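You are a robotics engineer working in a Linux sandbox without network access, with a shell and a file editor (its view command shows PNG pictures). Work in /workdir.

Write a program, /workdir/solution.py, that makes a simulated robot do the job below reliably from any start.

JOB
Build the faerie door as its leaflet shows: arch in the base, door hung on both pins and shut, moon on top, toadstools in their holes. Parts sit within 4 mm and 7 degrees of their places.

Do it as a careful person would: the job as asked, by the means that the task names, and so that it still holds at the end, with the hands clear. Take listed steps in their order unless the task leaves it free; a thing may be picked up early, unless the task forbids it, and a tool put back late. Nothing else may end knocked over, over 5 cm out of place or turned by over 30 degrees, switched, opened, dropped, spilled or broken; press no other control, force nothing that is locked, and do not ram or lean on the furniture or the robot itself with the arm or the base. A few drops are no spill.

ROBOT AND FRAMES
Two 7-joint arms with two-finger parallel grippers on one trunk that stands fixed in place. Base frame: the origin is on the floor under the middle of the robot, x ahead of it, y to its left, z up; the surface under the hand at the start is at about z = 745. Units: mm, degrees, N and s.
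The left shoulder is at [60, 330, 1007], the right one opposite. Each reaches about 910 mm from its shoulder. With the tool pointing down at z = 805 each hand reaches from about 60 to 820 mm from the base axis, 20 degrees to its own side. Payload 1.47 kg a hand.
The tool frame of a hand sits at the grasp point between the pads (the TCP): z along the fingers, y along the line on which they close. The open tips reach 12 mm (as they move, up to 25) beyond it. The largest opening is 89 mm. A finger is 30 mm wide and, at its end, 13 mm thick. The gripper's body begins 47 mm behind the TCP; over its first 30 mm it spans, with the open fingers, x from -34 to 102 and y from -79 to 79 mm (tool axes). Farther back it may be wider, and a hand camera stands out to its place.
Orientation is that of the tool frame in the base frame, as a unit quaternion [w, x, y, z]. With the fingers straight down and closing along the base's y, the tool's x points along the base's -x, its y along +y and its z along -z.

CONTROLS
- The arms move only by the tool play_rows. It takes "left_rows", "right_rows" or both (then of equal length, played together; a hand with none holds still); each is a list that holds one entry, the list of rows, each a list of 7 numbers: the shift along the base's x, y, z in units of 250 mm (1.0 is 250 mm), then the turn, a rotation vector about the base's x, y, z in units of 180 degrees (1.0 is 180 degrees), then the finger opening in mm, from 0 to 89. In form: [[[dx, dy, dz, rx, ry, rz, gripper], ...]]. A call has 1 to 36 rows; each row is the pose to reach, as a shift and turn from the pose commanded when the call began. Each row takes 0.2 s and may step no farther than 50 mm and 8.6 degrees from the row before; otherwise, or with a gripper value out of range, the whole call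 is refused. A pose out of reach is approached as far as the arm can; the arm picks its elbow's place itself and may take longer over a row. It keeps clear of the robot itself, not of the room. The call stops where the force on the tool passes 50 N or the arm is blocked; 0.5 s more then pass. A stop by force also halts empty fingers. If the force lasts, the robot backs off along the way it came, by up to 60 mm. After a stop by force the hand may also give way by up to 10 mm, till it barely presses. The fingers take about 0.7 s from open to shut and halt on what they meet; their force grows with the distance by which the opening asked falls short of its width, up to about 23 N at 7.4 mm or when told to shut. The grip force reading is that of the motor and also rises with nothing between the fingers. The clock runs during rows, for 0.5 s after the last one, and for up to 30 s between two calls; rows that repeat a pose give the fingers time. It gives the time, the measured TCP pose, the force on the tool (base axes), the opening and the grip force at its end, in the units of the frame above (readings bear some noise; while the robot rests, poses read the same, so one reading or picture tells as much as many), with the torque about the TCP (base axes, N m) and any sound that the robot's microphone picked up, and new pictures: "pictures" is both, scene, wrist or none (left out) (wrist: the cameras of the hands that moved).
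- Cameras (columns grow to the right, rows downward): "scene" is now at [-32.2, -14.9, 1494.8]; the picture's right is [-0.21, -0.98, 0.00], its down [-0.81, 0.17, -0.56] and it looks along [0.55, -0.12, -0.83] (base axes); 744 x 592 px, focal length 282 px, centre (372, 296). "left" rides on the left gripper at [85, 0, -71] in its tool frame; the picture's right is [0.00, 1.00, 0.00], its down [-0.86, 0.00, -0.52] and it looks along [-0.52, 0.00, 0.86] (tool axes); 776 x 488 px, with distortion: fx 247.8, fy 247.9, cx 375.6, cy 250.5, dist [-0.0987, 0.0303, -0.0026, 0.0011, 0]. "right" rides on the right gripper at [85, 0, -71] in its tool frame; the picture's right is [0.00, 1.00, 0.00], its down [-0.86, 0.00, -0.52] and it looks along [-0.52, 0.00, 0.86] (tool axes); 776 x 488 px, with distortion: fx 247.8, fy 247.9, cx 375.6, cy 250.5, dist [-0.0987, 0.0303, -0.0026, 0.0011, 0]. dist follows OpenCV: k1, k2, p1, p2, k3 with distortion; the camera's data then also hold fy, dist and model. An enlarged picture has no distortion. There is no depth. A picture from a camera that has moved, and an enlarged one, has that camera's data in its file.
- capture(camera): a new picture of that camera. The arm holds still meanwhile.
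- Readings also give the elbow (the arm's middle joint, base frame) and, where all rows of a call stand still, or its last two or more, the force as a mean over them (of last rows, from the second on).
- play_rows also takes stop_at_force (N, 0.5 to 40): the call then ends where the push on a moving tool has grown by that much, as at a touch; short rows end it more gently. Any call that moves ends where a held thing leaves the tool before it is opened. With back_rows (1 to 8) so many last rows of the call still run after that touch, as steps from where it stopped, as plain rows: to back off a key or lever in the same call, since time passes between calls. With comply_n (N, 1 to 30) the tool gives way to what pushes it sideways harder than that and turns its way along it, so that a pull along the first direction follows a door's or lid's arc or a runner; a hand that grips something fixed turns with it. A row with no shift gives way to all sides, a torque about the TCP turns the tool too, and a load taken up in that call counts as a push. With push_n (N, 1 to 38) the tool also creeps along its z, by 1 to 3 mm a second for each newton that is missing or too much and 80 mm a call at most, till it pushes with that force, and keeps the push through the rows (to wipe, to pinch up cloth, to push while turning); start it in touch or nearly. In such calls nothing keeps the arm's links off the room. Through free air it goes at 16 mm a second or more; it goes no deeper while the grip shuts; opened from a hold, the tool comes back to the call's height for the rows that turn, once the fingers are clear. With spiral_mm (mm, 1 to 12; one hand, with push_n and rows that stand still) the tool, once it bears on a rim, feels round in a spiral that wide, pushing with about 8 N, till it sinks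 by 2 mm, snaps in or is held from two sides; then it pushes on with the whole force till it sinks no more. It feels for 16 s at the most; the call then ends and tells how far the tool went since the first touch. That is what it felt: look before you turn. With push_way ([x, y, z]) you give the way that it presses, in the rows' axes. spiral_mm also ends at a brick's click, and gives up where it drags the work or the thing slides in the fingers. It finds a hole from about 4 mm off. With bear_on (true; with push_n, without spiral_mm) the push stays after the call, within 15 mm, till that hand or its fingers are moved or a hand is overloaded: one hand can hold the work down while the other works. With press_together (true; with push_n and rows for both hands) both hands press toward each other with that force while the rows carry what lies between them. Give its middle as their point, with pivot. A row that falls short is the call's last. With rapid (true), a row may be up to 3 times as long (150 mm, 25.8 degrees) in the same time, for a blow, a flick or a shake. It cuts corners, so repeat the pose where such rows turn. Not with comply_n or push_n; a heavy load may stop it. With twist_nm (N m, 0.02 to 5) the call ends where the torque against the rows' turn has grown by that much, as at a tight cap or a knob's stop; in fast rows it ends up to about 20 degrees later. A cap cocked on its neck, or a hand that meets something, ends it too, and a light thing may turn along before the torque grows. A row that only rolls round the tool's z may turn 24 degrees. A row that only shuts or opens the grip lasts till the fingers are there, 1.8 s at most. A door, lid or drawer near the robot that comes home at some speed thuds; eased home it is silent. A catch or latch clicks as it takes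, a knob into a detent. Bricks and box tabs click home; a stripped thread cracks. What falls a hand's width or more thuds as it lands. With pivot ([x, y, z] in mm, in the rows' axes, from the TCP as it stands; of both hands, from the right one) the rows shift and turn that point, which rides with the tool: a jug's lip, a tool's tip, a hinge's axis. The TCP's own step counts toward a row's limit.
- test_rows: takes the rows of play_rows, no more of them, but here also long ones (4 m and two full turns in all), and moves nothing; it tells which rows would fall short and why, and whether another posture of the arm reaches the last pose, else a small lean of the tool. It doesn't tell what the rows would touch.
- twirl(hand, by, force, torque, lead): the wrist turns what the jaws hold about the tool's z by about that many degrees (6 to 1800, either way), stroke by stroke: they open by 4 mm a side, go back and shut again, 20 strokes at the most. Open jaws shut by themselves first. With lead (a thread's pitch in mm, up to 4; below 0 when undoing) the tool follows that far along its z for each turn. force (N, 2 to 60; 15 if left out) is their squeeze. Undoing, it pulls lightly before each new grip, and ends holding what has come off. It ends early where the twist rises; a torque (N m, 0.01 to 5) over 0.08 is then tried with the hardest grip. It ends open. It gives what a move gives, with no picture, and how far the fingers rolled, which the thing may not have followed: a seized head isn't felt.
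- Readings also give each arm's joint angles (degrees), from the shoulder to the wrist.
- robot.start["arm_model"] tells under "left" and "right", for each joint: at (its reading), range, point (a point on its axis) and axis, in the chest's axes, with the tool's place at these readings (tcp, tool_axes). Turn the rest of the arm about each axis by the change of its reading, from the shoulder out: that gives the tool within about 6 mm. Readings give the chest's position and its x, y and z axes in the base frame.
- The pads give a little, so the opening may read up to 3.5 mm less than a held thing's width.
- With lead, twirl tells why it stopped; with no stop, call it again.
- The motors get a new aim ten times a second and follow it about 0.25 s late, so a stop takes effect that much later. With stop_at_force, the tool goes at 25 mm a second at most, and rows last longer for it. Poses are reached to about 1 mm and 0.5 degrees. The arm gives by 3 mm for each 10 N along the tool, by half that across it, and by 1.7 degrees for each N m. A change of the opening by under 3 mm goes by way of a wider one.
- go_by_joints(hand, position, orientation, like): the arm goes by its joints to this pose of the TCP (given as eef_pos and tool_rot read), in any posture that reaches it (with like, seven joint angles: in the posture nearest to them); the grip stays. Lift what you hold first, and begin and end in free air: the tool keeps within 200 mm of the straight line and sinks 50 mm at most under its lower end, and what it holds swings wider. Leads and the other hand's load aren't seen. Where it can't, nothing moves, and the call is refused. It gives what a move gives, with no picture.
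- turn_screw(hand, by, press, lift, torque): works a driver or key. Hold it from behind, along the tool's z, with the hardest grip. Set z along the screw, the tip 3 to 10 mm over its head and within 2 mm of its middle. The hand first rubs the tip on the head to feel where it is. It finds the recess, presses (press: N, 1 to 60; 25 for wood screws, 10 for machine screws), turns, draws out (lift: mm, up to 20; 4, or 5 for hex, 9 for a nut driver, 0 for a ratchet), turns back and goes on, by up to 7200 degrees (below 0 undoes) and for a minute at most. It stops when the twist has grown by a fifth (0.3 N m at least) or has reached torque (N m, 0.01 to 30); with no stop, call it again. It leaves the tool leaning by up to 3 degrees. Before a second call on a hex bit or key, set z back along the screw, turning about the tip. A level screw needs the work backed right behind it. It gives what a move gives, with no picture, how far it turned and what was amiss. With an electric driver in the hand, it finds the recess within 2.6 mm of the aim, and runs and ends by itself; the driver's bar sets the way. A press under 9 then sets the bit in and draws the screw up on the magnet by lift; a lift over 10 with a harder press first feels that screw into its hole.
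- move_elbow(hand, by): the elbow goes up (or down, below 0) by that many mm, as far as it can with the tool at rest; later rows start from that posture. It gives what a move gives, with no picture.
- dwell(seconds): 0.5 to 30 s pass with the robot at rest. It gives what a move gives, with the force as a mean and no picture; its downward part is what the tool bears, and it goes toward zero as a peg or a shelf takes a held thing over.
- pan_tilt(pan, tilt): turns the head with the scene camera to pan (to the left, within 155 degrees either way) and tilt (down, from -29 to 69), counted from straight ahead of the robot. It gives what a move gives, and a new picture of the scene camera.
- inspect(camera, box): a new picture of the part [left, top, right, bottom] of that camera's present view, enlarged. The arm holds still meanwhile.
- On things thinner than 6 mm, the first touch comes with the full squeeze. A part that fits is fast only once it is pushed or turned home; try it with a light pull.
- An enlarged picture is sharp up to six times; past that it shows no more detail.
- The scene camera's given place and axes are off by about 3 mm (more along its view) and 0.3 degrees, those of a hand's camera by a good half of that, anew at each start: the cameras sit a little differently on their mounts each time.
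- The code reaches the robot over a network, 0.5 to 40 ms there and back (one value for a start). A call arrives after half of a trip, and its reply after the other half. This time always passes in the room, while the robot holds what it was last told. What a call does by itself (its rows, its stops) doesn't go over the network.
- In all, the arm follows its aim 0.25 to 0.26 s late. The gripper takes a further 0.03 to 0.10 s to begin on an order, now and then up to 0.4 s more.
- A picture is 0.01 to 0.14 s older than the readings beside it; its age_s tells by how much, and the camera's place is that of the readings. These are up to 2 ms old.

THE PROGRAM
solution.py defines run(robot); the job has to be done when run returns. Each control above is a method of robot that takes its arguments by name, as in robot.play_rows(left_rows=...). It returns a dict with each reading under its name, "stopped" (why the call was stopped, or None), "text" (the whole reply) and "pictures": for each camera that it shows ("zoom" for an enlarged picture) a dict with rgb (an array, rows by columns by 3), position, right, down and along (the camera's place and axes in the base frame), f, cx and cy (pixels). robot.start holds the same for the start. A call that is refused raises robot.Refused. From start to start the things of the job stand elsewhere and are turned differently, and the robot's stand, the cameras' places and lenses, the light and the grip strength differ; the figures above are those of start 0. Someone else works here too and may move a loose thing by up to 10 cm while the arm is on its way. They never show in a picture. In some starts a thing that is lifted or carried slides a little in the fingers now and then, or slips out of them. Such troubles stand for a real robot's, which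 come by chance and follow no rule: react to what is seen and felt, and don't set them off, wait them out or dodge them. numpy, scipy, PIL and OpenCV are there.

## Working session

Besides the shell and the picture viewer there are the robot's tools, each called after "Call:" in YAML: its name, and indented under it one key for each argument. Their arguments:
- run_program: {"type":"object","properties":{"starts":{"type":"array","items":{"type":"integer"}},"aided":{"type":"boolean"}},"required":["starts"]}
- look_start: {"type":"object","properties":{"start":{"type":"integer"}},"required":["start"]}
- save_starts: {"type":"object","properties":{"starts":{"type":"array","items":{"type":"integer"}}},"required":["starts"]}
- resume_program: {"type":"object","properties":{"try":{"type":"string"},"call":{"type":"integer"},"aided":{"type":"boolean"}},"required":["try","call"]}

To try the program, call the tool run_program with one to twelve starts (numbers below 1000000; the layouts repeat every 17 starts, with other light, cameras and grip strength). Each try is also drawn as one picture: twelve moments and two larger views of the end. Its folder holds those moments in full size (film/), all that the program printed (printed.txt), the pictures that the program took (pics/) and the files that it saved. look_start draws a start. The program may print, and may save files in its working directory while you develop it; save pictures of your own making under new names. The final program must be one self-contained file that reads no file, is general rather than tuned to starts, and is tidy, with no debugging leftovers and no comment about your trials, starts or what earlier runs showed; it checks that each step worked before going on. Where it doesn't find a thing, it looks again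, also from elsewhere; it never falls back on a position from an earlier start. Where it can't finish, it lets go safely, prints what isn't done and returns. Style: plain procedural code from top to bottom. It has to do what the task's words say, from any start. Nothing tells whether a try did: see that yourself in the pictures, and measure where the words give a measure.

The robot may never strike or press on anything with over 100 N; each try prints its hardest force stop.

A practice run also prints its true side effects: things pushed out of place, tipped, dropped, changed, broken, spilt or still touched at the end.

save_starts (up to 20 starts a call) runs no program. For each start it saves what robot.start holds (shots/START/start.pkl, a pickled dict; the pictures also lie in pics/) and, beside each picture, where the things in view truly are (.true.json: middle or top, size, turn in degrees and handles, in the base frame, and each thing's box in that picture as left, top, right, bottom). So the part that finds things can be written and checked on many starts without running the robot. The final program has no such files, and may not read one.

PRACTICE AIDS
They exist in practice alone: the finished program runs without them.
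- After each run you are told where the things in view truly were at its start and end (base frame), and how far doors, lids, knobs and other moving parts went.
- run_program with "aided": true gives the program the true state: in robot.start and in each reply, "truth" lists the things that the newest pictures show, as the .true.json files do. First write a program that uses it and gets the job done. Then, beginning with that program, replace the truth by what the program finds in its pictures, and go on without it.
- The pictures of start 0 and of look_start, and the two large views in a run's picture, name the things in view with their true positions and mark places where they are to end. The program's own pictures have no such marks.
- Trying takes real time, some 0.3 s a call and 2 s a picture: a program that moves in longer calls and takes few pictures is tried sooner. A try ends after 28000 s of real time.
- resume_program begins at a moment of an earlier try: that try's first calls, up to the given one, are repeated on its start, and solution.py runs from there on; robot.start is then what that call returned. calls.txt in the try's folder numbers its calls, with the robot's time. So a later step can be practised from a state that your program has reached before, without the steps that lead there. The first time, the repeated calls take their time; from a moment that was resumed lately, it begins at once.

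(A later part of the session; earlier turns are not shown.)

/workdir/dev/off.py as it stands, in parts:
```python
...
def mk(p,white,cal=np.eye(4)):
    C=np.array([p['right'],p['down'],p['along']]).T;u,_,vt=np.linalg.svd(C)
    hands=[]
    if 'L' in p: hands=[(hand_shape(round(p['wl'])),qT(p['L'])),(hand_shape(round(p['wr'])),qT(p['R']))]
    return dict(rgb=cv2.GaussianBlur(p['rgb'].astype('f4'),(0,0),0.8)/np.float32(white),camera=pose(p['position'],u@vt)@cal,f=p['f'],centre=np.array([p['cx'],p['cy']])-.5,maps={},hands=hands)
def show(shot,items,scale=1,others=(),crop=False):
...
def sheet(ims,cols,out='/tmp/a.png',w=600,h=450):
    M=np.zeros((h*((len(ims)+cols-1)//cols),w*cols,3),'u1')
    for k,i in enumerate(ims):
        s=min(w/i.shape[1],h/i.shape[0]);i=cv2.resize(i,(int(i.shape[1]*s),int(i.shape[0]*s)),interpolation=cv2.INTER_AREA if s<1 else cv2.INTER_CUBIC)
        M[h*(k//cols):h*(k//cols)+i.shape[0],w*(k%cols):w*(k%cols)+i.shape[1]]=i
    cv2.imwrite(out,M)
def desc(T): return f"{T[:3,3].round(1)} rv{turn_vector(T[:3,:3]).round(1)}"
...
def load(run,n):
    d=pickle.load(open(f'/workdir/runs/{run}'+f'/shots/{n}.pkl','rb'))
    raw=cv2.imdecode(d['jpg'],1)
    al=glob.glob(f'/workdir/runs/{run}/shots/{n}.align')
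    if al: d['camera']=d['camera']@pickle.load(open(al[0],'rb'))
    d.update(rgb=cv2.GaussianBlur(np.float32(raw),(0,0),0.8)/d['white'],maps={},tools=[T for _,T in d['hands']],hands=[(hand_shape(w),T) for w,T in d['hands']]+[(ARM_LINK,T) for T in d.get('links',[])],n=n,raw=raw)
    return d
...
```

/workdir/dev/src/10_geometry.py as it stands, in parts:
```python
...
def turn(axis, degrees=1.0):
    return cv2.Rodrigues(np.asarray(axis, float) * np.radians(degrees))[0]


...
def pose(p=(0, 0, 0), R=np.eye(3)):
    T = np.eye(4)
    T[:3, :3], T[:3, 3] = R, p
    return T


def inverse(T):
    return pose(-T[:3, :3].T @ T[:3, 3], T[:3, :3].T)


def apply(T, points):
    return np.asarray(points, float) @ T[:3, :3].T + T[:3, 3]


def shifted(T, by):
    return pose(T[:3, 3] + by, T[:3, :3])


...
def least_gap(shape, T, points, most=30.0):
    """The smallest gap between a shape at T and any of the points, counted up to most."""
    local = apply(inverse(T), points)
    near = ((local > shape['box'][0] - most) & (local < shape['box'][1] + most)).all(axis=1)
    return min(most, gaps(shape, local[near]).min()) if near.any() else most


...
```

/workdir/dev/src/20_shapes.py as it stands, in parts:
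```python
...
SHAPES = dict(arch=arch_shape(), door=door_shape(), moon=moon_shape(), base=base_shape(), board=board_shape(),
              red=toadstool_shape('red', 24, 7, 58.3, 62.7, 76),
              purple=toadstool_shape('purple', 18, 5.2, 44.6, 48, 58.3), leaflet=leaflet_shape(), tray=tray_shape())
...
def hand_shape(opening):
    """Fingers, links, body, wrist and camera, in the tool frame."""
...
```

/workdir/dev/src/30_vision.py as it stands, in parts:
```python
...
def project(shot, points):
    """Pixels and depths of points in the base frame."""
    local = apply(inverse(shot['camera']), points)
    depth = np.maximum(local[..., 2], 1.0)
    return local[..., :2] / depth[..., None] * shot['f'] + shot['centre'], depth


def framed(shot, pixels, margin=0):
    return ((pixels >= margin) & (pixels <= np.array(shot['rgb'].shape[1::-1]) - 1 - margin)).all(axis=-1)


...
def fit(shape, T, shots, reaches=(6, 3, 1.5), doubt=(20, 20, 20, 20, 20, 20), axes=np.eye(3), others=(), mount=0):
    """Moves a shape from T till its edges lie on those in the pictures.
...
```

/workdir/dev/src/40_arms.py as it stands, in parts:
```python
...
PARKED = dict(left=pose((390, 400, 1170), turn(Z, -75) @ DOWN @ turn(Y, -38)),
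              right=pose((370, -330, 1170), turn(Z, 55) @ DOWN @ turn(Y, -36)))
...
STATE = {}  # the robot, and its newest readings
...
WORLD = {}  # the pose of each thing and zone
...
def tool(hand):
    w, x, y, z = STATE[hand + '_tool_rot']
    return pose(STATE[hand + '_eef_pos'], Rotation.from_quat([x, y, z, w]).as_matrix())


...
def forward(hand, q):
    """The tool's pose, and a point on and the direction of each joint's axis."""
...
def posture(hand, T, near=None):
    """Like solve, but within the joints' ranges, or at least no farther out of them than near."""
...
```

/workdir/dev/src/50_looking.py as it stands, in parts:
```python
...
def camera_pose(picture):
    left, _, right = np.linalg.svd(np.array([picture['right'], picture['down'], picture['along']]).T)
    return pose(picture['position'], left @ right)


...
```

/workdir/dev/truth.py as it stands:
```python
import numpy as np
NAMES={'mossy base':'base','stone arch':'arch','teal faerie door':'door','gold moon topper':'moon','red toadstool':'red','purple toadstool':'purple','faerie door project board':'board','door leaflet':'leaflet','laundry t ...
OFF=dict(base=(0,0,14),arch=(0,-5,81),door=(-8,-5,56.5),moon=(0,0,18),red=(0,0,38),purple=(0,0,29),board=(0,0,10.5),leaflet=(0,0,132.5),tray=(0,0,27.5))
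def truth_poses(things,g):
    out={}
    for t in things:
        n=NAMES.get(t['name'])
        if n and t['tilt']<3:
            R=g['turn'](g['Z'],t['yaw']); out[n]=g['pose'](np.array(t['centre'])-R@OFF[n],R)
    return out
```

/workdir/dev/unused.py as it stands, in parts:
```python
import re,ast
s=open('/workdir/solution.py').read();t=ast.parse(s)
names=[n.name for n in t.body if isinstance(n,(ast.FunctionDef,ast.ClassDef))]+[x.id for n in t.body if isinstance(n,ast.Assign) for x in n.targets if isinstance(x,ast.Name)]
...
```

```bash
cd /workdir; cat > /tmp/f115.py <<'E'
exec(open('/workdir/dev/off.py').read())
import json
run='/workdir/runs/033_start115'
def ld(n):
    p=json.load(open(f'{run}/pics/{n:03d}_zoom.json'))
    p['rgb']=cv2.imread(f'{run}/pics/{n:03d}_zoom.png')[...,::-1]
    return p
base=pose((481,-158,754),turn(Z,161.5))
ims=[]
for n in (410,411,412,413,414,415,416,417,418,419,420,421,422,423,424,425,426,427,428,429,430,431,432,433,434,435,436,437,442,443,444,445,450,451,452,456,458,462,465,467):
    try: p=ld(n)
    except FileNotFoundError: continue
    print(n,np.round(p['position']),np.round(p['along'],2),round(p['f']))
E
python3 /tmp/f115.py; cat dev/src/30_vision.py | sed -n 1,200p
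```

```text
411 [ 293. -108. 1010.] [ 0.72 -0.   -0.69] 1174
414 [ 472. -405.  959.] [-0.63  0.36 -0.69] 1291
416 [ 428. -236.  960.] [-0.36 -0.62 -0.7 ] 1231
419 [ 612. -448. 1063.] [-0.63  0.36 -0.69] 360
422 [ 277. -448. 1062.] [ 0.62  0.36 -0.69] 360
425 [ 471. -356.  901.] [-0.65  0.07 -0.75] 1031
435 [ 464. -356.  880.] [-0.66  0.08 -0.75] 725
436 [ -27.    2. 1500.] [ 0.62  0.02 -0.79] 2042
437 [ 362.  508. 1173.] [ 0.24 -0.9  -0.36] 1453
442 [ 657. -169.  914.] [-0.66  0.1  -0.75] 593
443 [ 657. -169.  914.] [-0.66  0.1  -0.75] 728
444 [ -27.    2. 1500.] [ 0.62  0.02 -0.79] 2042
445 [ 362.  508. 1173.] [ 0.24 -0.9  -0.36] 1467
450 [ 657. -169.  877.] [-0.66  0.09 -0.75] 723
451 [ -27.    2. 1500.] [ 0.62  0.02 -0.79] 2042
452 [ 362.  508. 1173.] [ 0.24 -0.9  -0.36] 1447
456 [ 622. -259.  983.] [-0.36  0.62 -0.69] 1244
458 [666. -92. 985.] [-0.63 -0.36 -0.69] 1258
462 [ 278. -187. 1004.] [ 0.88 -0.01 -0.48] 373
465 [ 573. -355. 1004.] [-0.44  0.76 -0.48] 389
467 [ 375. -358. 1006.] [ 0.44  0.76 -0.48] 431
# ---------------------------------------------------------------- pictures

# Hue, saturation and brightness of each paint, with the table top taken as white.
COLOURS = dict(stone=((12, 68), (0.07, 0.33), (0.15, 0.85)), teal=((155, 205), (0.27, 2), (0.12, 2)),
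               gold=((30, 54), (0.64, 2), (0.15, 3)), red=((-14, 14), (0.5, 2), (0.15, 3)),
               purple=((252, 305), (0.24, 2), (0.12, 2)), moss=((64, 100), (0.27, 0.62), (0.12, 0.9)),
               wood=((20, 46), (0.27, 0.64), (0.4, 3)), iron=((-180, 540), (-1, 2), (-1, 0.27)),
               cream=((22, 62), (0.1, 0.33), (0.55, 3)), paper=((-180, 540), (-1, 0.2), (0.95, 3)),
               ink=((-180, 540), (-1, 2), (-1, 0.6)), table=((-180, 540), (-1, 0.14), (0.55, 1.5)),
               plain=((0, 0), (2, 2), (0, 0)))


def likeness(rgb, paint):
    """From 0 to 1: how much each colour looks like a paint."""
    h, s, v = np.moveaxis(cv2.cvtColor(rgb, cv2.COLOR_RGB2HSV), -1, 0)
    hues, sats, values = COLOURS[PAINTS[paint]]
    h = (h - np.mean(hues) + 180) % 360 - 180 + np.mean(hues)
    like = 1.0
    for channel, (low, high), soft in ((h, hues, 8), (s, sats, 0.07), (v, values, 0.14)):
        like = like * np.clip(np.minimum(channel - low, high - channel) / soft + 0.5, 0, 1)
    return like.astype(np.float32)


def paint_map(shot, paint):
    if paint not in shot['maps']:
        shot['maps'][paint] = likeness(shot['rgb'], paint)
    return shot['maps'][paint]


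def project(shot, points):
    """Pixels and depths of points in the base frame."""
    local = apply(inverse(shot['camera']), points)
    depth = np.maximum(local[..., 2], 1.0)
    return local[..., :2] / depth[..., None] * shot['f'] + shot['centre'], depth


def framed(shot, pixels, margin=0):
    return ((pixels >= margin) & (pixels <= np.array(shot['rgb'].shape[1::-1]) - 1 - margin)).all(axis=-1)


def lookup(image, pixels, outside=0.0):
    u, v = np.moveaxis(np.rint(np.clip(pixels, -1, 9999)).astype(int), -1, 0)
    inside = (u >= 0) & (v >= 0) & (u < image.shape[1]) & (v < image.shape[0])
    return np.where(inside, image[v * inside, u * inside], outside)


def outline_mask(shot, shape, T, grow=0):
    mask = np.zeros(shot['rgb'].shape[:2], np.uint8)
    for piece in shape['solids']:
        pixels, depth = project(shot, apply(T, piece['hull'].points))
        if depth.min() > 10:
            cv2.fillConvexPoly(mask, cv2.convexHull(np.rint(pixels).astype(np.int32)), 1)
    return cv2.dilate(mask, np.ones((2 * grow + 1,) * 2, np.uint8)) > 0


def hidden(points, eye, things):
    """Which points lie behind one of the (shape, pose) things, seen from the eye."""
    blocked = np.zeros(len(points), bool)
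    starts, ends = points + 2.0 * unit(eye - points), eye + 30.0 * unit(points - eye)
    for shape, T in things:
        middle = apply(T, shape['middle'])
        near = np.linalg.norm(np.cross(unit(points - eye), middle - eye), axis=1) < shape['radius']
        normals, offsets = shape['planes'][:, :3], shape['planes'][:, 3]
        here = apply(inverse(T), starts[near]) @ normals.T + offsets
        slope = apply(inverse(T), ends[near]) @ normals.T + offsets - here
        crossing = -here / np.where(abs(slope) < 1e-9, 1e-9, slope)
        enter = np.maximum.reduceat(np.where(slope < 0, crossing, 0), shape['starts'], axis=1).clip(0)
        leave = np.minimum.reduceat(np.where(slope >= 0, crossing, 1), shape['starts'], axis=1).clip(None, 1)
        blocked[near] |= (enter < leave).any(axis=1)
    return blocked


# ---------------------------------------------------------------- fitting a shape to pictures

def match_edges(shape, T, shot, reach, others):
    """For each edge sample in view, the likeliest places of that edge in the picture, within reach mm."""
    edges, eye = shape['edges'], shot['camera'][:3, 3]
    towards = unit(apply(inverse(T), eye) - edges[:, :3])
    n1, n2 = edges[:, 6:9], edges[:, 9:12]
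    f1, f2, bend = (n1 * towards).sum(axis=1), (n2 * towards).sum(axis=1), (n1 * n2).sum(axis=1)
    border = (f1 * f2 < 0) | ((bend > 0.9999) & (f1 > 0.2))
    crease = (bend < 0.6) & (np.minimum(f1, f2) > 0.15) & (reach < 3)
    points = apply(T, edges[:, :3])
    end_on = abs((edges[:, 3:6] * towards).sum(axis=1)) >= 0.97
    use = (border | crease) & ~end_on & framed(shot, project(shot, points)[0], 4)
    use[use] = ~hidden(points[use], eye, [(shape, T), *others, *shot['hands']])
    edges, points, border = edges[use], points[use], border[use]
    if not len(edges):
        return None
    pixels, depth = project(shot, points)
    along = unit(project(shot, points + 0.1 * edges[:, 3:6] @ T[:3, :3].T)[0] - pixels)
    across = along[:, ::-1] * (1, -1)
    outward = project(shot, points + 0.1 * edges[:, 12:15] @ T[:3, :3].T)[0] - pixels
    across *= np.where((across * outward).sum(axis=1) < 0, -1, 1)[:, None]
    pitch = np.maximum(reach * shot['f'] / depth / 14, 0.6)
    offsets = pitch[:, None] * np.arange(-18, 19)
    profile = 0
    for aside in (-1.5, 0, 1.5):
        grid = ((pixels + aside * along)[:, None] + offsets[..., None] * across[:, None]).astype(np.float32)
        profile = profile + cv2.remap(shot['rgb'], grid, None, cv2.INTER_LINEAR, borderMode=cv2.BORDER_REPLICATE) / 3
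    like = np.zeros(offsets.shape, np.float32)
    for paint in np.unique(edges[:, 15]).astype(int):
        like[edges[:, 15] == paint] = likeness(profile[edges[:, 15] == paint], paint)
    rise = np.linalg.norm(profile[:, 5:-3] - profile[:, 3:-5], axis=2)
    contrast = rise / (profile[:, 4:-4].mean(axis=2) + 0.15)
    ends_here = like[:, :-8] * (1 - like[:, 8:])
    worth = contrast ** 2 / (contrast ** 2 + 0.12 ** 2) * np.where(border[:, None], 0.25 + 0.75 * ends_here, 0.3)
    before, peak, after = rise[:, :-2], rise[:, 1:-1], rise[:, 2:]
    strength = np.sqrt(peak / (peak.max(axis=1, keepdims=True) + 1e-6))
    worth = worth[:, 1:-1] * ((peak >= before) & (peak > after)) * strength
    place = offsets[:, 5:-5] + pitch[:, None] * (after - before) / (2 * np.maximum(2 * peak - before - after, 1e-6))
    best = np.argsort(-worth, axis=1)[:, :3]
    return dict(shot=shot, local=edges[:, :3], across=across, border=border, worth=np.take_along_axis(worth, best, 1),
                place=np.take_along_axis(place, best, 1) + (pixels * across).sum(axis=1)[:, None])


def misfits(match, T, spread):
    """Each sample's distance to its best match in mm, that match's weight, and the way to move it there."""
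    shot, across = match['shot'], match['across']
    points = apply(T, match['local'])
    pixels, depth = project(shot, points)
    miss = (match['place'] - (pixels * across).sum(axis=1)[:, None]) * (depth / shot['f'])[:, None]
    spread = np.maximum(spread, 0.6 * depth / shot['f'])[:, None]
    weight = match['worth'] / (1 + (miss / spread) ** 2) ** 2
    pick = np.arange(len(miss)), weight.argmax(axis=1)
    ways = np.c_[across, -((pixels - shot['centre']) * across).sum(axis=1) / shot['f']] @ shot['camera'][:3, :3].T
    return miss[pick], weight[pick], points, ways


def fit(shape, T, shots, reaches=(6, 3, 1.5), doubt=(20, 20, 20, 20, 20, 20), axes=np.eye(3), others=(), mount=0):
    """Moves a shape from T till its edges lie on those in the pictures.

    doubt says how far T may be off along and about the given axes. With mount over 0, the camera's
    place on its mount is fitted too. Gives the pose, the share of edges that were met, and the mount's correction.
    """
    frame = np.kron(np.eye(2), axes)
    prior = np.diag(np.r_[np.zeros(6), 1 / (mount * np.array([2, 2, 3, 0.2, 0.2, 0.2]) + 1e-4) ** 2])
    prior[:6, :6] = frame @ np.diag(1 / np.array(doubt, float) ** 2) @ frame.T
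    if 'round' in shape:
        prior[3:6, 3:6] += 100 * np.outer(T[:3, 2], T[:3, 2])
    moved, matches, correction = np.zeros(12), [], np.eye(4)
    cameras, shots = [shot['camera'] for shot in shots], [dict(shot) for shot in shots]
    for reach in reaches:
        matches = [m for m in (match_edges(shape, T, shot, reach, others) for shot in shots) if m]
        for spread in reach * np.array([0.8, 0.55, 0.4, 0.3, 0.25]):
            middle = apply(T, shape['middle'])
            normal, pull = prior.copy(), -prior @ moved
            for match in matches:
                miss, weight, points, ways = misfits(match, T, spread)
                eye, axes_of_camera = match['shot']['camera'][:3, 3], match['shot']['camera'][:3, :3]
                J = np.c_[ways, np.radians(np.cross(points - middle, ways)), -ways @ axes_of_camera,
                          -np.radians(np.cross(points - eye, ways)) @ axes_of_camera]
                normal += J.T * weight @ J / 0.7 ** 2
                pull += J.T * weight @ miss / 0.7 ** 2
            step = np.linalg.solve(normal, pull)
            moved += step
            T = pose(middle + step[:3], turn(step[3:6])) @ shifted(T, -middle)
            correction = pose(moved[6:9], turn(moved[9:]))
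            for shot, camera in zip(shots, cameras):
                shot['camera'] = camera @ correction
    met = [misfits(match, T, 0.6)[1][match['border']] for match in matches]
    met = np.concatenate(met + [np.zeros(5)])
    return T, float(np.minimum(met * 2, 1).mean()), correction


def colour_share(shape, T, shots, others, paint):
    """The share of the visible skin with this paint that shows it in the pictures; a half if none is visible."""
    skin = shape['skin'][shape['skin'][:, 6] == paint][:400]
    points, met, seen = apply(T, skin[:, :3]), 1, 2
    for shot in shots:
        eye, pixels = shot['camera'][:3, 3], project(shot, points)[0]
        facing = (skin[:, 3:6] @ T[:3, :3].T * unit(eye - points)).sum(axis=1).clip(0) * framed(shot, pixels)
        facing[facing > 0] *= ~hidden(points[facing > 0], eye, [(shape, T), *others, *shot['hands']])
        met, seen = met + facing @ lookup(paint_map(shot, paint), pixels), seen + facing.sum()
    return float(met / seen)


# ---------------------------------------------------------------- searching pictures for a shape

def evidence(shape, shot, others):
    """For each paint of a shape: 1 where the picture shows it, -1 where it shows that the shape is not there."""
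    maps = np.array([paint_map(shot, paint) for paint in np.unique(painted(shape)[:, 6]).astype(int)])
    if 'backdrop' in shape:  # the board and the table round it: any other colour may be a thing that stands on them
        return maps - maps[::-1]
    against = 1 - maps.max(axis=0)
    for other, T in [*others, *shot['hands']]:
        against[outline_mask(shot, other, T, 2)] = 0
    return maps - against


def painted(shape):
    return shape['skin'][shape['skin'][:, 6] != PAINTS.index('plain')]


def shrunk(image, shot, mm):
    """A picture averaged over cells some mm wide and framed with zeros, and the cells' width in pixels."""
    cell = max(1, round(mm * shot['f'] / shot['range']))
    rows, columns = np.array(image.shape) // cell
    small = cv2.resize(image[:rows * cell, :columns * cell], (columns, rows), interpolation=cv2.INTER_AREA)
    return np.pad(cv2.blur(small, (3, 3)), 1), cell
```

```bash
cd /workdir; cat > /tmp/f115.py <<'E'
exec(open('/workdir/dev/off.py').read())
import json
run='/workdir/runs/033_start115'
def ld(n):
    p=json.load(open(f'{run}/pics/{n:03d}_zoom.json'))
    p['rgb']=cv2.imread(f'{run}/pics/{n:03d}_zoom.png')[...,::-1]
    return p
base=pose((481,-158,754),turn(Z,161.5))
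shots=[]
for n in (462,465,467):
    p=ld(n)
    s=mk(p,np.ones(3))
    g=np.array([(x,y,745) for x in range(300,700,5) for y in list(range(-330,-280,5))+list(range(-130,0,5))],float)
    px=project(s,g)[0];px=px[framed(s,px)].round().astype(int);v=s['rgb'][px[:,1],px[:,0]]
    v=v[v.min(1)>.75*v.max(1)]
    w=np.median(v[v.sum(1)>np.percentile(v.sum(1),40)],0);print(w)
    shots.append(mk(p,w))
B,met,corr=fit(SHAPES['base'],base,shots,(10,6,3,2,1),(2,2,.5,.005,.005,2),mount=1)
print(desc(B),met,desc(corr))
for s in shots: s['camera']=s['camera']@corr
A0=B@pose((0,32,13.7))
ims=[]
for lean in (0,5,-5):
    A,met,_=fit(SHAPES['arch'],A0@pose(R=turn(X,lean)),shots,(3,2,1),(1,1,.15,.3,.3,.5))
    print(lean,desc(inverse(A0)@A),met)
    if lean>=0:
        ims+=[show(s,[(SHAPES['arch'],A)],2,crop=True) for s in shots]
sheet(ims,3,w=500,h=500)
E
python3 /tmp/f115.py
```

```text
[133.87 126.36 121.62]
[144.53 136.99 132.49]
[126.82 120.45 116.28]
[ 482.1 -156.4  754. ] rv[  0.   0. 161.] 0.3256642531042571 [-0.2 -0.1 -2.5] rv[-0.1  0.   0.1]
0 [-0.5 -0.2 -0.1] rv[-0.1  0.   0.1] 0.5405555970687542
5 [-0.8  3.3 -0. ] rv[ 5.  -0.1 -0.4] 0.16007708127351816
-5 [-0.8 -2.2  0. ] rv[-5.1  0.1  0. ] 0.1532034815065529
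```

View /tmp/a.png

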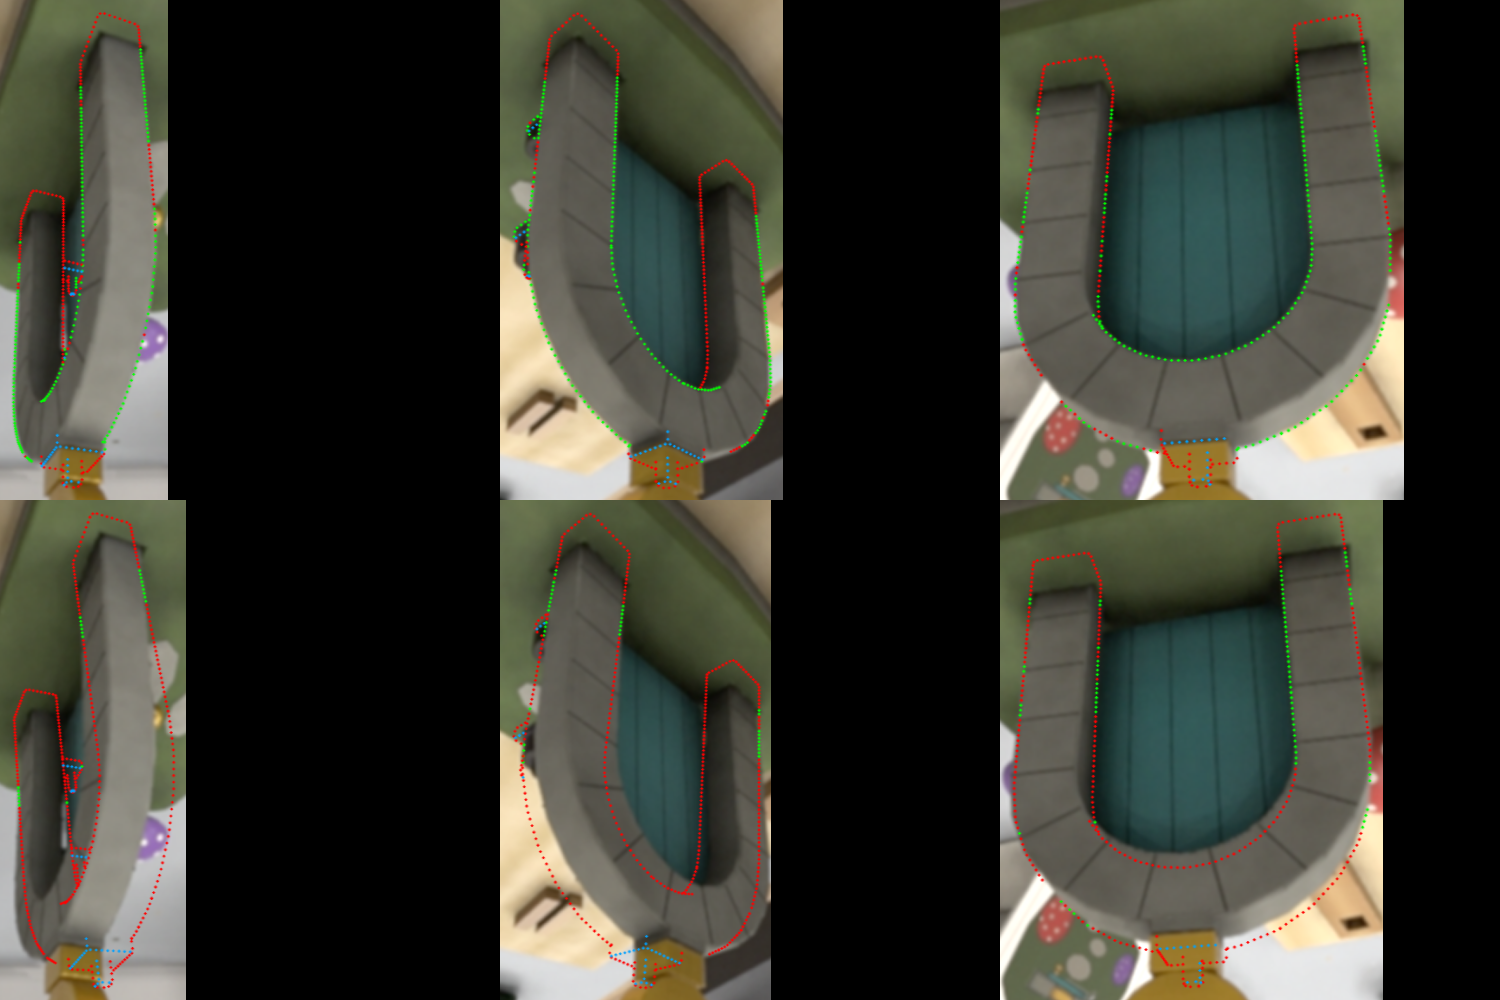

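```bash
cd /workdir; cat /tmp/clr.py; ls shots | tr '\n' ' '; grep -h -B1 go_by_joints runs/033_start11[2-8]/calls.txt | awk '/go_by/{printf "%.1f ", $2-t} {t=$2}'; echo; for s in 107 108 109 110 112 113 114 115 116 117 118; do tail -3 runs/033_start$s/calls.txt | tr '\n' '|'; echo; done
```

```text
exec(open('/workdir/dev/off.py').read())
exec(''.join(open(f).read() for f in sorted(glob.glob('/workdir/dev/src/[4-7]*.py'))))
import re
st=pickle.load(open('/workdir/shots/0/start.pkl','rb'));STATE.update(st)
for run in '020_start38 026_start55 027_start72 032_start104 032_start101 031_start87 025_start45 031_start92 031_start85 020_start35'.split():
    L=open(f'/workdir/runs/{run}/log.txt').read().split('\n')
    i=[k for k,l in enumerate(L) if re.search(r'!! take the (red|purple) is not where',l)][0]
    name=re.search(r'take the (\w+)',L[i])[1];n=int(re.search(r'\[#(\d+)\]',L[i-1])[1])
    a,b=load(run,n-1),load(run,n);hand=b['cam'];h=HANDS.index(hand);WORLD.clear();WORLD.update({k:v for k,v in b['world'].items() if k in SHAPES})
    A,B=a['tools'][h],b['tools'][h];w=pickle.load(open(f'/workdir/runs/{run}/shots/{n}.pkl','rb'))['hands'][h][0]
    if a['cam']!=hand: print(run,'other hand');continue
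    qa,qb=posture(hand,A),posture(hand,B)
    P=route(hand,A,qa,B,qb,w)
    pts=apply(WORLD[name],SHAPES[name]['points'])
    g=[least_gap(hand_shape(w),T,pts,200) for T in [A]+P]
    print(run,name,len(P),re.search(r'play . (\d+)',L[i-2])[1],'gaps',np.round(g).astype(int))
0 1 10 1006 103 11 12 13 14 15 16 17 19 2 3 4 5 50004 6 7 8 9 5.6 4.8 3.3 4.7 2.0 3.6 6.1 2.4 3.7 3.1 5.4 4.8 2.6 1.1 2.2 3.3 6.9 2.3 2.9 5.0 2.0 4.1 1.8 4.7 3.1 4.7 2.8 3.6 11.5 2.6 2.8 1.7 5.4 5.0 2.6 1.1 2.2 3.2 9.3 3.7 5.6 2.1 3.4 2.5 4.0 4.9 2.0 1.9 4.2 2.2 5.0 5.0 2.1 4.0 5.4 4.8 2.3 4.4 2.1 3.1 7.0 2.1 3.5 2.9 4.8 5.5 2.5 1.1 2.0 3.1 9.5 3.3 2.4 3.0 2.2 2.2 5.4 5.0 2.6 1.2 2.0 3.2 6.4 2.6 2.6 3.4 2.1 1.6 
326 690.8 s inspect|327 692.8 s play_rows|328 695.5 s go_by_joints|
308 690.5 s inspect|309 692.5 s play_rows|310 694.5 s go_by_joints|
297 658.0 s inspect|298 660.0 s play_rows|299 662.2 s go_by_joints|
241 570.9 s inspect|242 572.9 s play_rows|243 576.5 s go_by_joints|
278 590.4 s inspect|279 592.0 s play_rows|280 595.1 s go_by_joints|
246 503.2 s inspect|247 505.2 s play_rows|248 509.3 s go_by_joints|
230 511.2 s inspect|231 513.3 s play_rows|232 515.0 s go_by_joints|
421 954.9 s inspect|422 956.9 s play_rows|423 960.9 s go_by_joints|
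299 617.0 s inspect|300 618.6 s play_rows|301 621.5 s go_by_joints|
252 549.0 s inspect|253 550.4 s play_rows|254 552.6 s go_by_joints|
232 529.8 s inspect|233 531.9 s play_rows|234 533.5 s go_by_joints|
```

Call:
save_starts:
  starts: [115]

```text
shots/115: start.pkl, pics/000_scene.true.json, pics/000_right.true.json, pics/000_left.true.json
```

```bash
cd /workdir; cat > /tmp/sw.py <<'E'
exec(open('/workdir/dev/off.py').read())
exec(''.join(open(f).read() for f in sorted(glob.glob('/workdir/dev/src/[4-7]*.py'))))
import json
st=pickle.load(open('/workdir/shots/115/start.pkl','rb'));STATE.update(st)
M=inverse(tool('right'))@camera_pose(st['pictures']['right'])
base=pose((481,-158,754),turn(Z,161.5));A=base@pose((0,32,13.7));Mo=A@pose((0,0,153))
WORLD.update(table=pose((480,-40,745)),base=base,arch=A,moon=Mo)
for n in (462,465,467):
    p=json.load(open(f'/workdir/runs/033_start115/pics/{n}_zoom.json'))
    T=camera_pose(p)@inverse(M)
    q=posture('right',T);print(n,desc(T),T[:3,2],q)
T=shifted(T,-28*T[:3,2])
q=posture('right',T);qp=posture('right',PARKED['right']);print(q,qp)
pts=np.vstack([apply(WORLD[n],SHAPES[n]['points']) for n in ('arch','moon')])
for s in np.linspace(0,1,11):
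    qq=q+(qp-q)*s;Tt=forward('right',qq)[0]
    print(round(s,1),Tt[:3,3].round(),Tt[:3,2].round(2),round(least_gap(hand_shape(89),Tt,pts,300)))
E
python3 /tmp/sw.py; cat runs/033_start115/pics/467_zoom.json
```

```text
462 [ 385.8 -188.   984.4] rv[  0.7 150.   -0.1] [ 0.5  -0.   -0.87] [  29.75  -42.97    0.    159.83  -23.52   39.07 -134.51]
465 [ 518.6 -261.6  984.9] rv[-139.5   80.5   37.4] [-0.25  0.43 -0.87] [ -3.9   10.38   0.   102.6   24.39  85.43  50.13]
467 [ 429.1 -263.6  987.2] rv[-76.5 132.   20.5] [ 0.25  0.43 -0.86] [ -2.84 -30.2    0.   148.05  34.15  52.64  98.11]
[ -6.03 -32.8    0.   145.82  32.61  58.27  98.41] [-27.61 -41.71   0.   127.51  35.68  89.08  98.46]
0.0 [ 422. -276. 1011.] [ 0.25  0.43 -0.86] 84
0.1 [ 421. -283. 1028.] [ 0.26  0.44 -0.86] 99
0.2 [ 419. -289. 1044.] [ 0.27  0.45 -0.85] 118
0.3 [ 416. -296. 1061.] [ 0.28  0.46 -0.84] 136
0.4 [ 412. -302. 1077.] [ 0.29  0.47 -0.84] 154
0.5 [ 408. -308. 1093.] [ 0.3   0.47 -0.83] 172
0.6 [ 402. -314. 1109.] [ 0.31  0.48 -0.82] 189
0.7 [ 395. -319. 1125.] [ 0.31  0.48 -0.82] 207
0.8 [ 388. -323. 1140.] [ 0.32  0.48 -0.81] 224
0.9 [ 379. -327. 1155.] [ 0.33  0.48 -0.81] 241
1.0 [ 370. -330. 1170.] [ 0.34  0.48 -0.81] 257
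{"position": [375.0, -357.5, 1006.3], "right": [-0.8687, 0.4953, -0.0019], "down": [0.2367, 0.4187, 0.8768], "along": [0.435, 0.7613, -0.481], "f": 431.4, "cx": 383.8, "cy": 301.0, "age_s": 0.039}
```

```bash
cd /workdir; cp solution.py /tmp/solution_final_033.py; cat > solution.py <<'E'
import numpy as np
def run(robot):
    s=robot.start
    print({k:v for k,v in s.items() if k not in('pictures','text','truth','arm_model')})
    r=robot.dwell(seconds=0.5)
    print({k:v for k,v in r.items() if k not in('pictures','text','truth','arm_model')})
    r=robot.capture(camera='right')
    for t in r.get('truth',[]): print(t)
E
```

```text
(no output)
```

Call:
resume_program:
  try: "033_start115"
  call: 422
  aided: true

```text
start 115: the program ran to its end; ended at 931 s after 2 calls; force stops 0; side effects: none; picture: runs/035_start115/film.png
truly, at the start (base frame, mm): mossy base middle [481.0, -158.0, 768.0], turned 161.0 degrees; stone arch middle [513.0, 103.0, 835.0], turned -94.0 degrees; teal faerie door middle [405.0, 119.0, 810.0], turned -94.0 degrees; gold moon topper middle [620.0, 96.0, 763.0], turned -90.0 degrees; red toadstool middle [305.0, -9.0, 792.0], turned -121.0 degrees; purple toadstool middle [365.0, -344.0, 774.0], turned -115.0 degrees; faerie door project board middle [440.0, -22.0, 755.0], turned -94.0 degrees; door leaflet middle [770.0, 159.0, 878.0], turned -97.0 degrees; folded green t-shirt middle [457.0, 405.0, 776.0], turned -89.0 degrees; folded green t-shirt middle [467.0, 410.0, 755.0], turned -91.0 degrees; purple t-shirt middle [481.0, -538.0, 783.0]; laundry tray middle [477.0, -530.0, 772.0], turned -90.0 degrees
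truly, at the end (base frame, mm): mossy base middle [481.0, -157.0, 768.0], turned 161.0 degrees; stone arch middle [502.0, 105.0, 834.0], turned -94.0 degrees; teal faerie door middle [403.0, 113.0, 810.0], turned -94.0 degrees; gold moon topper middle [609.0, 69.0, 752.0], turned 9.0 degrees; red toadstool middle [424.0, -111.0, 805.0], turned -123.0 degrees; purple toadstool middle [559.0, -154.0, 796.0], turned -113.0 degrees; purple t-shirt middle [481.0, -538.0, 783.0]; laundry tray middle [477.0, -530.0, 772.0], turned -90.0 degrees; faerie door project board middle [439.0, -21.0, 755.0], turned -94.0 degrees; folded green t-shirt middle [457.0, 405.0, 776.0], turned -89.0 degrees; folded green t-shirt middle [467.0, 410.0, 755.0], turned -91.0 degrees
390.1, 400.0, 1169.9], 'left_tool_rot': [0.258, 0.576, 0.75, -0.198], 'left_wrist_force': [0.1, -0.6, 0.3], 'left_mean force': [-0.12, -0.04, 0.13], 'left_moment': [0.03, 0.02, 0.0], 'left_grip_width': 0.0, 'left_gripper_force': 22.8, 'left_joint angles': [-36.7, -20.4, -1.3, 110.1, 35.3, 104.2, 71.6], 'left_elbow': [15.8, 299.3, 1299.9], 'right_eef_pos': [425.6, -274.5, 1009.4], 'right_tool_rot': [0.222, -0.485, 0.836, 0.131], 'right_wrist_force': [-0.2, -0.3, 0.3], 'right_mean force': [-0.04, 0.06, 0.16], 'right_moment': [0.04, 0.03, -0.05], 'right_grip_width': 89.0, 'right_gripper_force': 0.1, 'right_joint angles': [-50.2, -39.4, 34.6, 142.4, 53.2, 75.0, 82.1], 'right_elbow': [-12.5, -192.3, 1261.0], 'chest position': [0.1, 0.1, 1006.9], 'chest axes': [[1.0, 0.0, 0.0], [0.0, 1.0, 0.0], [0.0, 0.0, 1.0]], 'head pan, tilt': [1.3, 52.0]}
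{'name': 'mossy base', 'centre': [481.0, -157.0, 768.0], 'size': [201.0, 135.0, 28.0], 'yaw': 161.0, 'tilt': 0, 'foot_top_z': [754.0, 782.0]}
{'name': 'stone arch', 'centre': [502.0, 105.0, 834.0], 'size': [112.0, 29.0, 162.0], 'yaw': -94.0, 'tilt': 7, 'foot_top_z': [752.0, 917.0]}
{'name': 'teal faerie door', 'centre': [403.0, 113.0, 810.0], 'size': [90.0, 16.0, 113.0], 'yaw': -94.0, 'tilt': 0, 'foot_top_z': [754.0, 867.0]}
{'name': 'gold moon topper', 'centre': [609.0, 69.0, 752.0], 'size': [40.0, 14.0, 36.0], 'yaw': 9.0, 'tilt': 93, 'foot_top_z': [743.0, 760.0]}
{'name': 'red toadstool', 'centre': [424.0, -111.0, 805.0], 'size': [48.0, 48.0, 76.0], 'yaw': -123.0, 'tilt': 0, 'foot_top_z': [767.0, 843.0]}
{'name': 'purple toadstool', 'centre': [559.0, -154.0, 796.0], 'size': [36.0, 36.0, 58.0], 'yaw': -113.0, 'tilt': 0, 'foot_top_z': [767.0, 825.0]}
{'name': 'purple t-shirt', 'centre': [481.0, -538.0, 783.0], 'corners': [[374.0, -519.0, 753.0], [443.0, -627.0, 752.0], [583.0, -541.0, 789.0], [443.0, -433.0, 753.0]], 'top_z': 855.0}
{'name': 'laundry tray', 'centre': [477.0, -530.0, 772.0], 'size': [230.0, 300.0, 55.0], 'yaw': -90.0, 'tilt': 0, 'foot_top_z': [745.0, 800.0]}
{'name': 'faerie door project board', 'centre': [439.0, -21.0, 755.0], 'size': [460.0, 280.0, 21.0], 'yaw': -94.0, 'tilt': 0, 'foot_top_z': [745.0, 766.0]}
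{'name': 'folded green t-shirt', 'centre': [457.0, 405.0, 776.0], 'size': [189.0, 229.0, 21.0], 'yaw': -89.0, 'tilt': 0, 'foot_top_z': [766.0, 787.0]}
{'name': 'folded green t-shirt', 'centre': [467.0, 410.0, 755.0], 'size': [189.0, 229.0, 21.0], 'yaw': -91.0, 'tilt': 0, 'foot_top_z': [743.0, 767.0]}
```

```bash
cd /workdir; cat > solution.py <<'E'
import numpy as np
def run(robot):
    r=robot.go_by_joints(hand='right',position=[370,-330,1170],orientation=QQ,like=[-27.61,-41.71,0.,127.51,35.68,89.08,98.46])
    print(r['text'])
E
python3 - <<'E'
exec(open('/workdir/dev/off.py').read())
exec(''.join(open(f).read() for f in sorted(glob.glob('/workdir/dev/src/[4-7]*.py'))))
x,y,z,w=Rotation.from_matrix(PARKED['right'][:3,:3]).as_quat().tolist()
s=open('/workdir/solution.py').read().replace('QQ',str([w,x,y,z]));open('/workdir/solution.py','w').write(s)
E
cat solution.py
```

```text
import numpy as np
def run(robot):
    r=robot.go_by_joints(hand='right',position=[370,-330,1170],orientation=[0.27410142164675194, -0.4391490275074296, 0.8435974329185411, 0.14268816861869027],like=[-27.61,-41.71,0.,127.51,35.68,89.08,98.46])
    print(r['text'])
```

Call:
resume_program:
  try: "033_start115"
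  call: 422
  aided: true

```text
start 115: the program ran to its end; ended at 932 s after 1 calls; force stops 0; side effects: none; picture: runs/036_start115/film.png
truly, at the start (base frame, mm): mossy base middle [481.0, -158.0, 768.0], turned 161.0 degrees; stone arch middle [513.0, 103.0, 835.0], turned -94.0 degrees; teal faerie door middle [405.0, 119.0, 810.0], turned -94.0 degrees; gold moon topper middle [620.0, 96.0, 763.0], turned -90.0 degrees; red toadstool middle [305.0, -9.0, 792.0], turned -121.0 degrees; purple toadstool middle [365.0, -344.0, 774.0], turned -115.0 degrees; faerie door project board middle [440.0, -22.0, 755.0], turned -94.0 degrees; door leaflet middle [770.0, 159.0, 878.0], turned -97.0 degrees; folded green t-shirt middle [457.0, 405.0, 776.0], turned -89.0 degrees; folded green t-shirt middle [467.0, 410.0, 755.0], turned -91.0 degrees; purple t-shirt middle [481.0, -538.0, 783.0]; laundry tray middle [477.0, -530.0, 772.0], turned -90.0 degrees
truly, at the end (base frame, mm): mossy base middle [481.0, -157.0, 768.0], turned 161.0 degrees; stone arch middle [502.0, 105.0, 834.0], turned -94.0 degrees; teal faerie door middle [403.0, 113.0, 810.0], turned -94.0 degrees; gold moon topper middle [609.0, 69.0, 752.0], turned 9.0 degrees; red toadstool middle [424.0, -111.0, 805.0], turned -123.0 degrees; purple toadstool middle [559.0, -154.0, 796.0], turned -113.0 degrees; folded green t-shirt middle [457.0, 405.0, 776.0], turned -89.0 degrees; folded green t-shirt middle [467.0, 410.0, 755.0], turned -91.0 degrees
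clock: 931.6
left_eef_pos: [390.2, 399.7, 1169.8]
left_tool_rot: [0.258, 0.576, 0.749, -0.2]
left_wrist_force: [-0.4, -0.2, 0.4]
left_moment: [0.03, 0.02, 0.0]
left_grip_width: 0.0
left_gripper_force: 22.8
left_joint angles: [-36.7, -20.4, -1.3, 110.1, 35.3, 104.2, 71.6]
left_elbow: [15.8, 299.3, 1299.9]
right_eef_pos: [369.4, -330.3, 1170.0]
right_tool_rot: [0.275, -0.439, 0.843, 0.143]
right_wrist_force: [0.7, 0.8, -1.2]
right_moment: [-0.03, 0.05, 0.01]
right_grip_width: 89.0
right_gripper_force: 0.0
right_joint angles: [-28.4, -41.7, 0.4, 127.5, 36.1, 89.4, 98.1]
right_elbow: [-79.4, -256.3, 1265.1]
chest position: [-0.0, 0.1, 1006.9]
chest axes: [[1.0, -0.0001, 0.0], [0.0001, 1.0, 0.0], [0.0, 0.0, 1.0]]
head pan, tilt: [1.3, 52.0]
```

```bash
cd /workdir; tail -5 runs/036_start115/calls.txt; tail -3 runs/035_start115/calls.txt; paste <(grep go_by runs/033_start115/calls.txt) <(grep go_by runs/036_start115/calls.txt) | head -40; paste <(grep -B1 go_by runs/033_start115/calls.txt | awk '/go_by/{printf "%s %.1f\n", $1, $2-t} {t=$2}') <(grep -B1 go_by runs/036_start115/calls.txt | awk '/go_by/{printf "%s %.1f\n", $1, $2-t} {t=$2}'); grep -h -A1 'go_by' runs/032_start9[4-6]/log.txt | head -60
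```

```text
419 948.4 s inspect
420 954.9 s play_rows
421 954.9 s inspect
422 930.2 s play_rows
423 931.6 s go_by_joints
422 930.2 s play_rows
423 931.2 s dwell
424 931.2 s capture
1 5.4 s go_by_joints	1 5.4 s go_by_joints
2 10.4 s go_by_joints	2 10.4 s go_by_joints
5 14.1 s go_by_joints	5 14.1 s go_by_joints
16 45.5 s go_by_joints	16 45.5 s go_by_joints
17 47.7 s go_by_joints	17 47.7 s go_by_joints
38 116.1 s go_by_joints	38 116.1 s go_by_joints
41 126.5 s go_by_joints	41 126.5 s go_by_joints
69 203.7 s go_by_joints	69 203.7 s go_by_joints
72 210.4 s go_by_joints	72 210.4 s go_by_joints
102 282.8 s go_by_joints	102 282.8 s go_by_joints
105 287.3 s go_by_joints	105 287.3 s go_by_joints
129 353.9 s go_by_joints	129 353.9 s go_by_joints
132 359.1 s go_by_joints	132 359.1 s go_by_joints
222 526.5 s go_by_joints	222 526.5 s go_by_joints
223 528.5 s go_by_joints	223 528.5 s go_by_joints
251 599.9 s go_by_joints	251 599.9 s go_by_joints
254 605.2 s go_by_joints	254 605.2 s go_by_joints
260 624.1 s go_by_joints	260 624.1 s go_by_joints
261 629.1 s go_by_joints	261 629.1 s go_by_joints
269 653.5 s go_by_joints	269 653.5 s go_by_joints
270 655.6 s go_by_joints	270 655.6 s go_by_joints
423 960.9 s go_by_joints	423 931.6 s go_by_joints
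1 5.4	1 5.4
2 5.0	2 5.0
5 2.6	5 2.6
16 1.1	16 1.1
17 2.2	17 2.2
38 3.2	38 3.2
41 9.3	41 9.3
69 3.7	69 3.7
72 5.6	72 5.6
102 2.1	102 2.1
105 3.4	105 3.4
129 2.5	129 2.5
132 4.0	132 4.0
222 4.9	222 4.9
223 2.0	223 2.0
251 1.9	251 1.9
254 4.2	254 4.2
260 2.2	260 2.2
261 5.0	261 5.0
269 5.0	269 5.0
270 2.1	270 2.1
423 4.0	423 1.4
```

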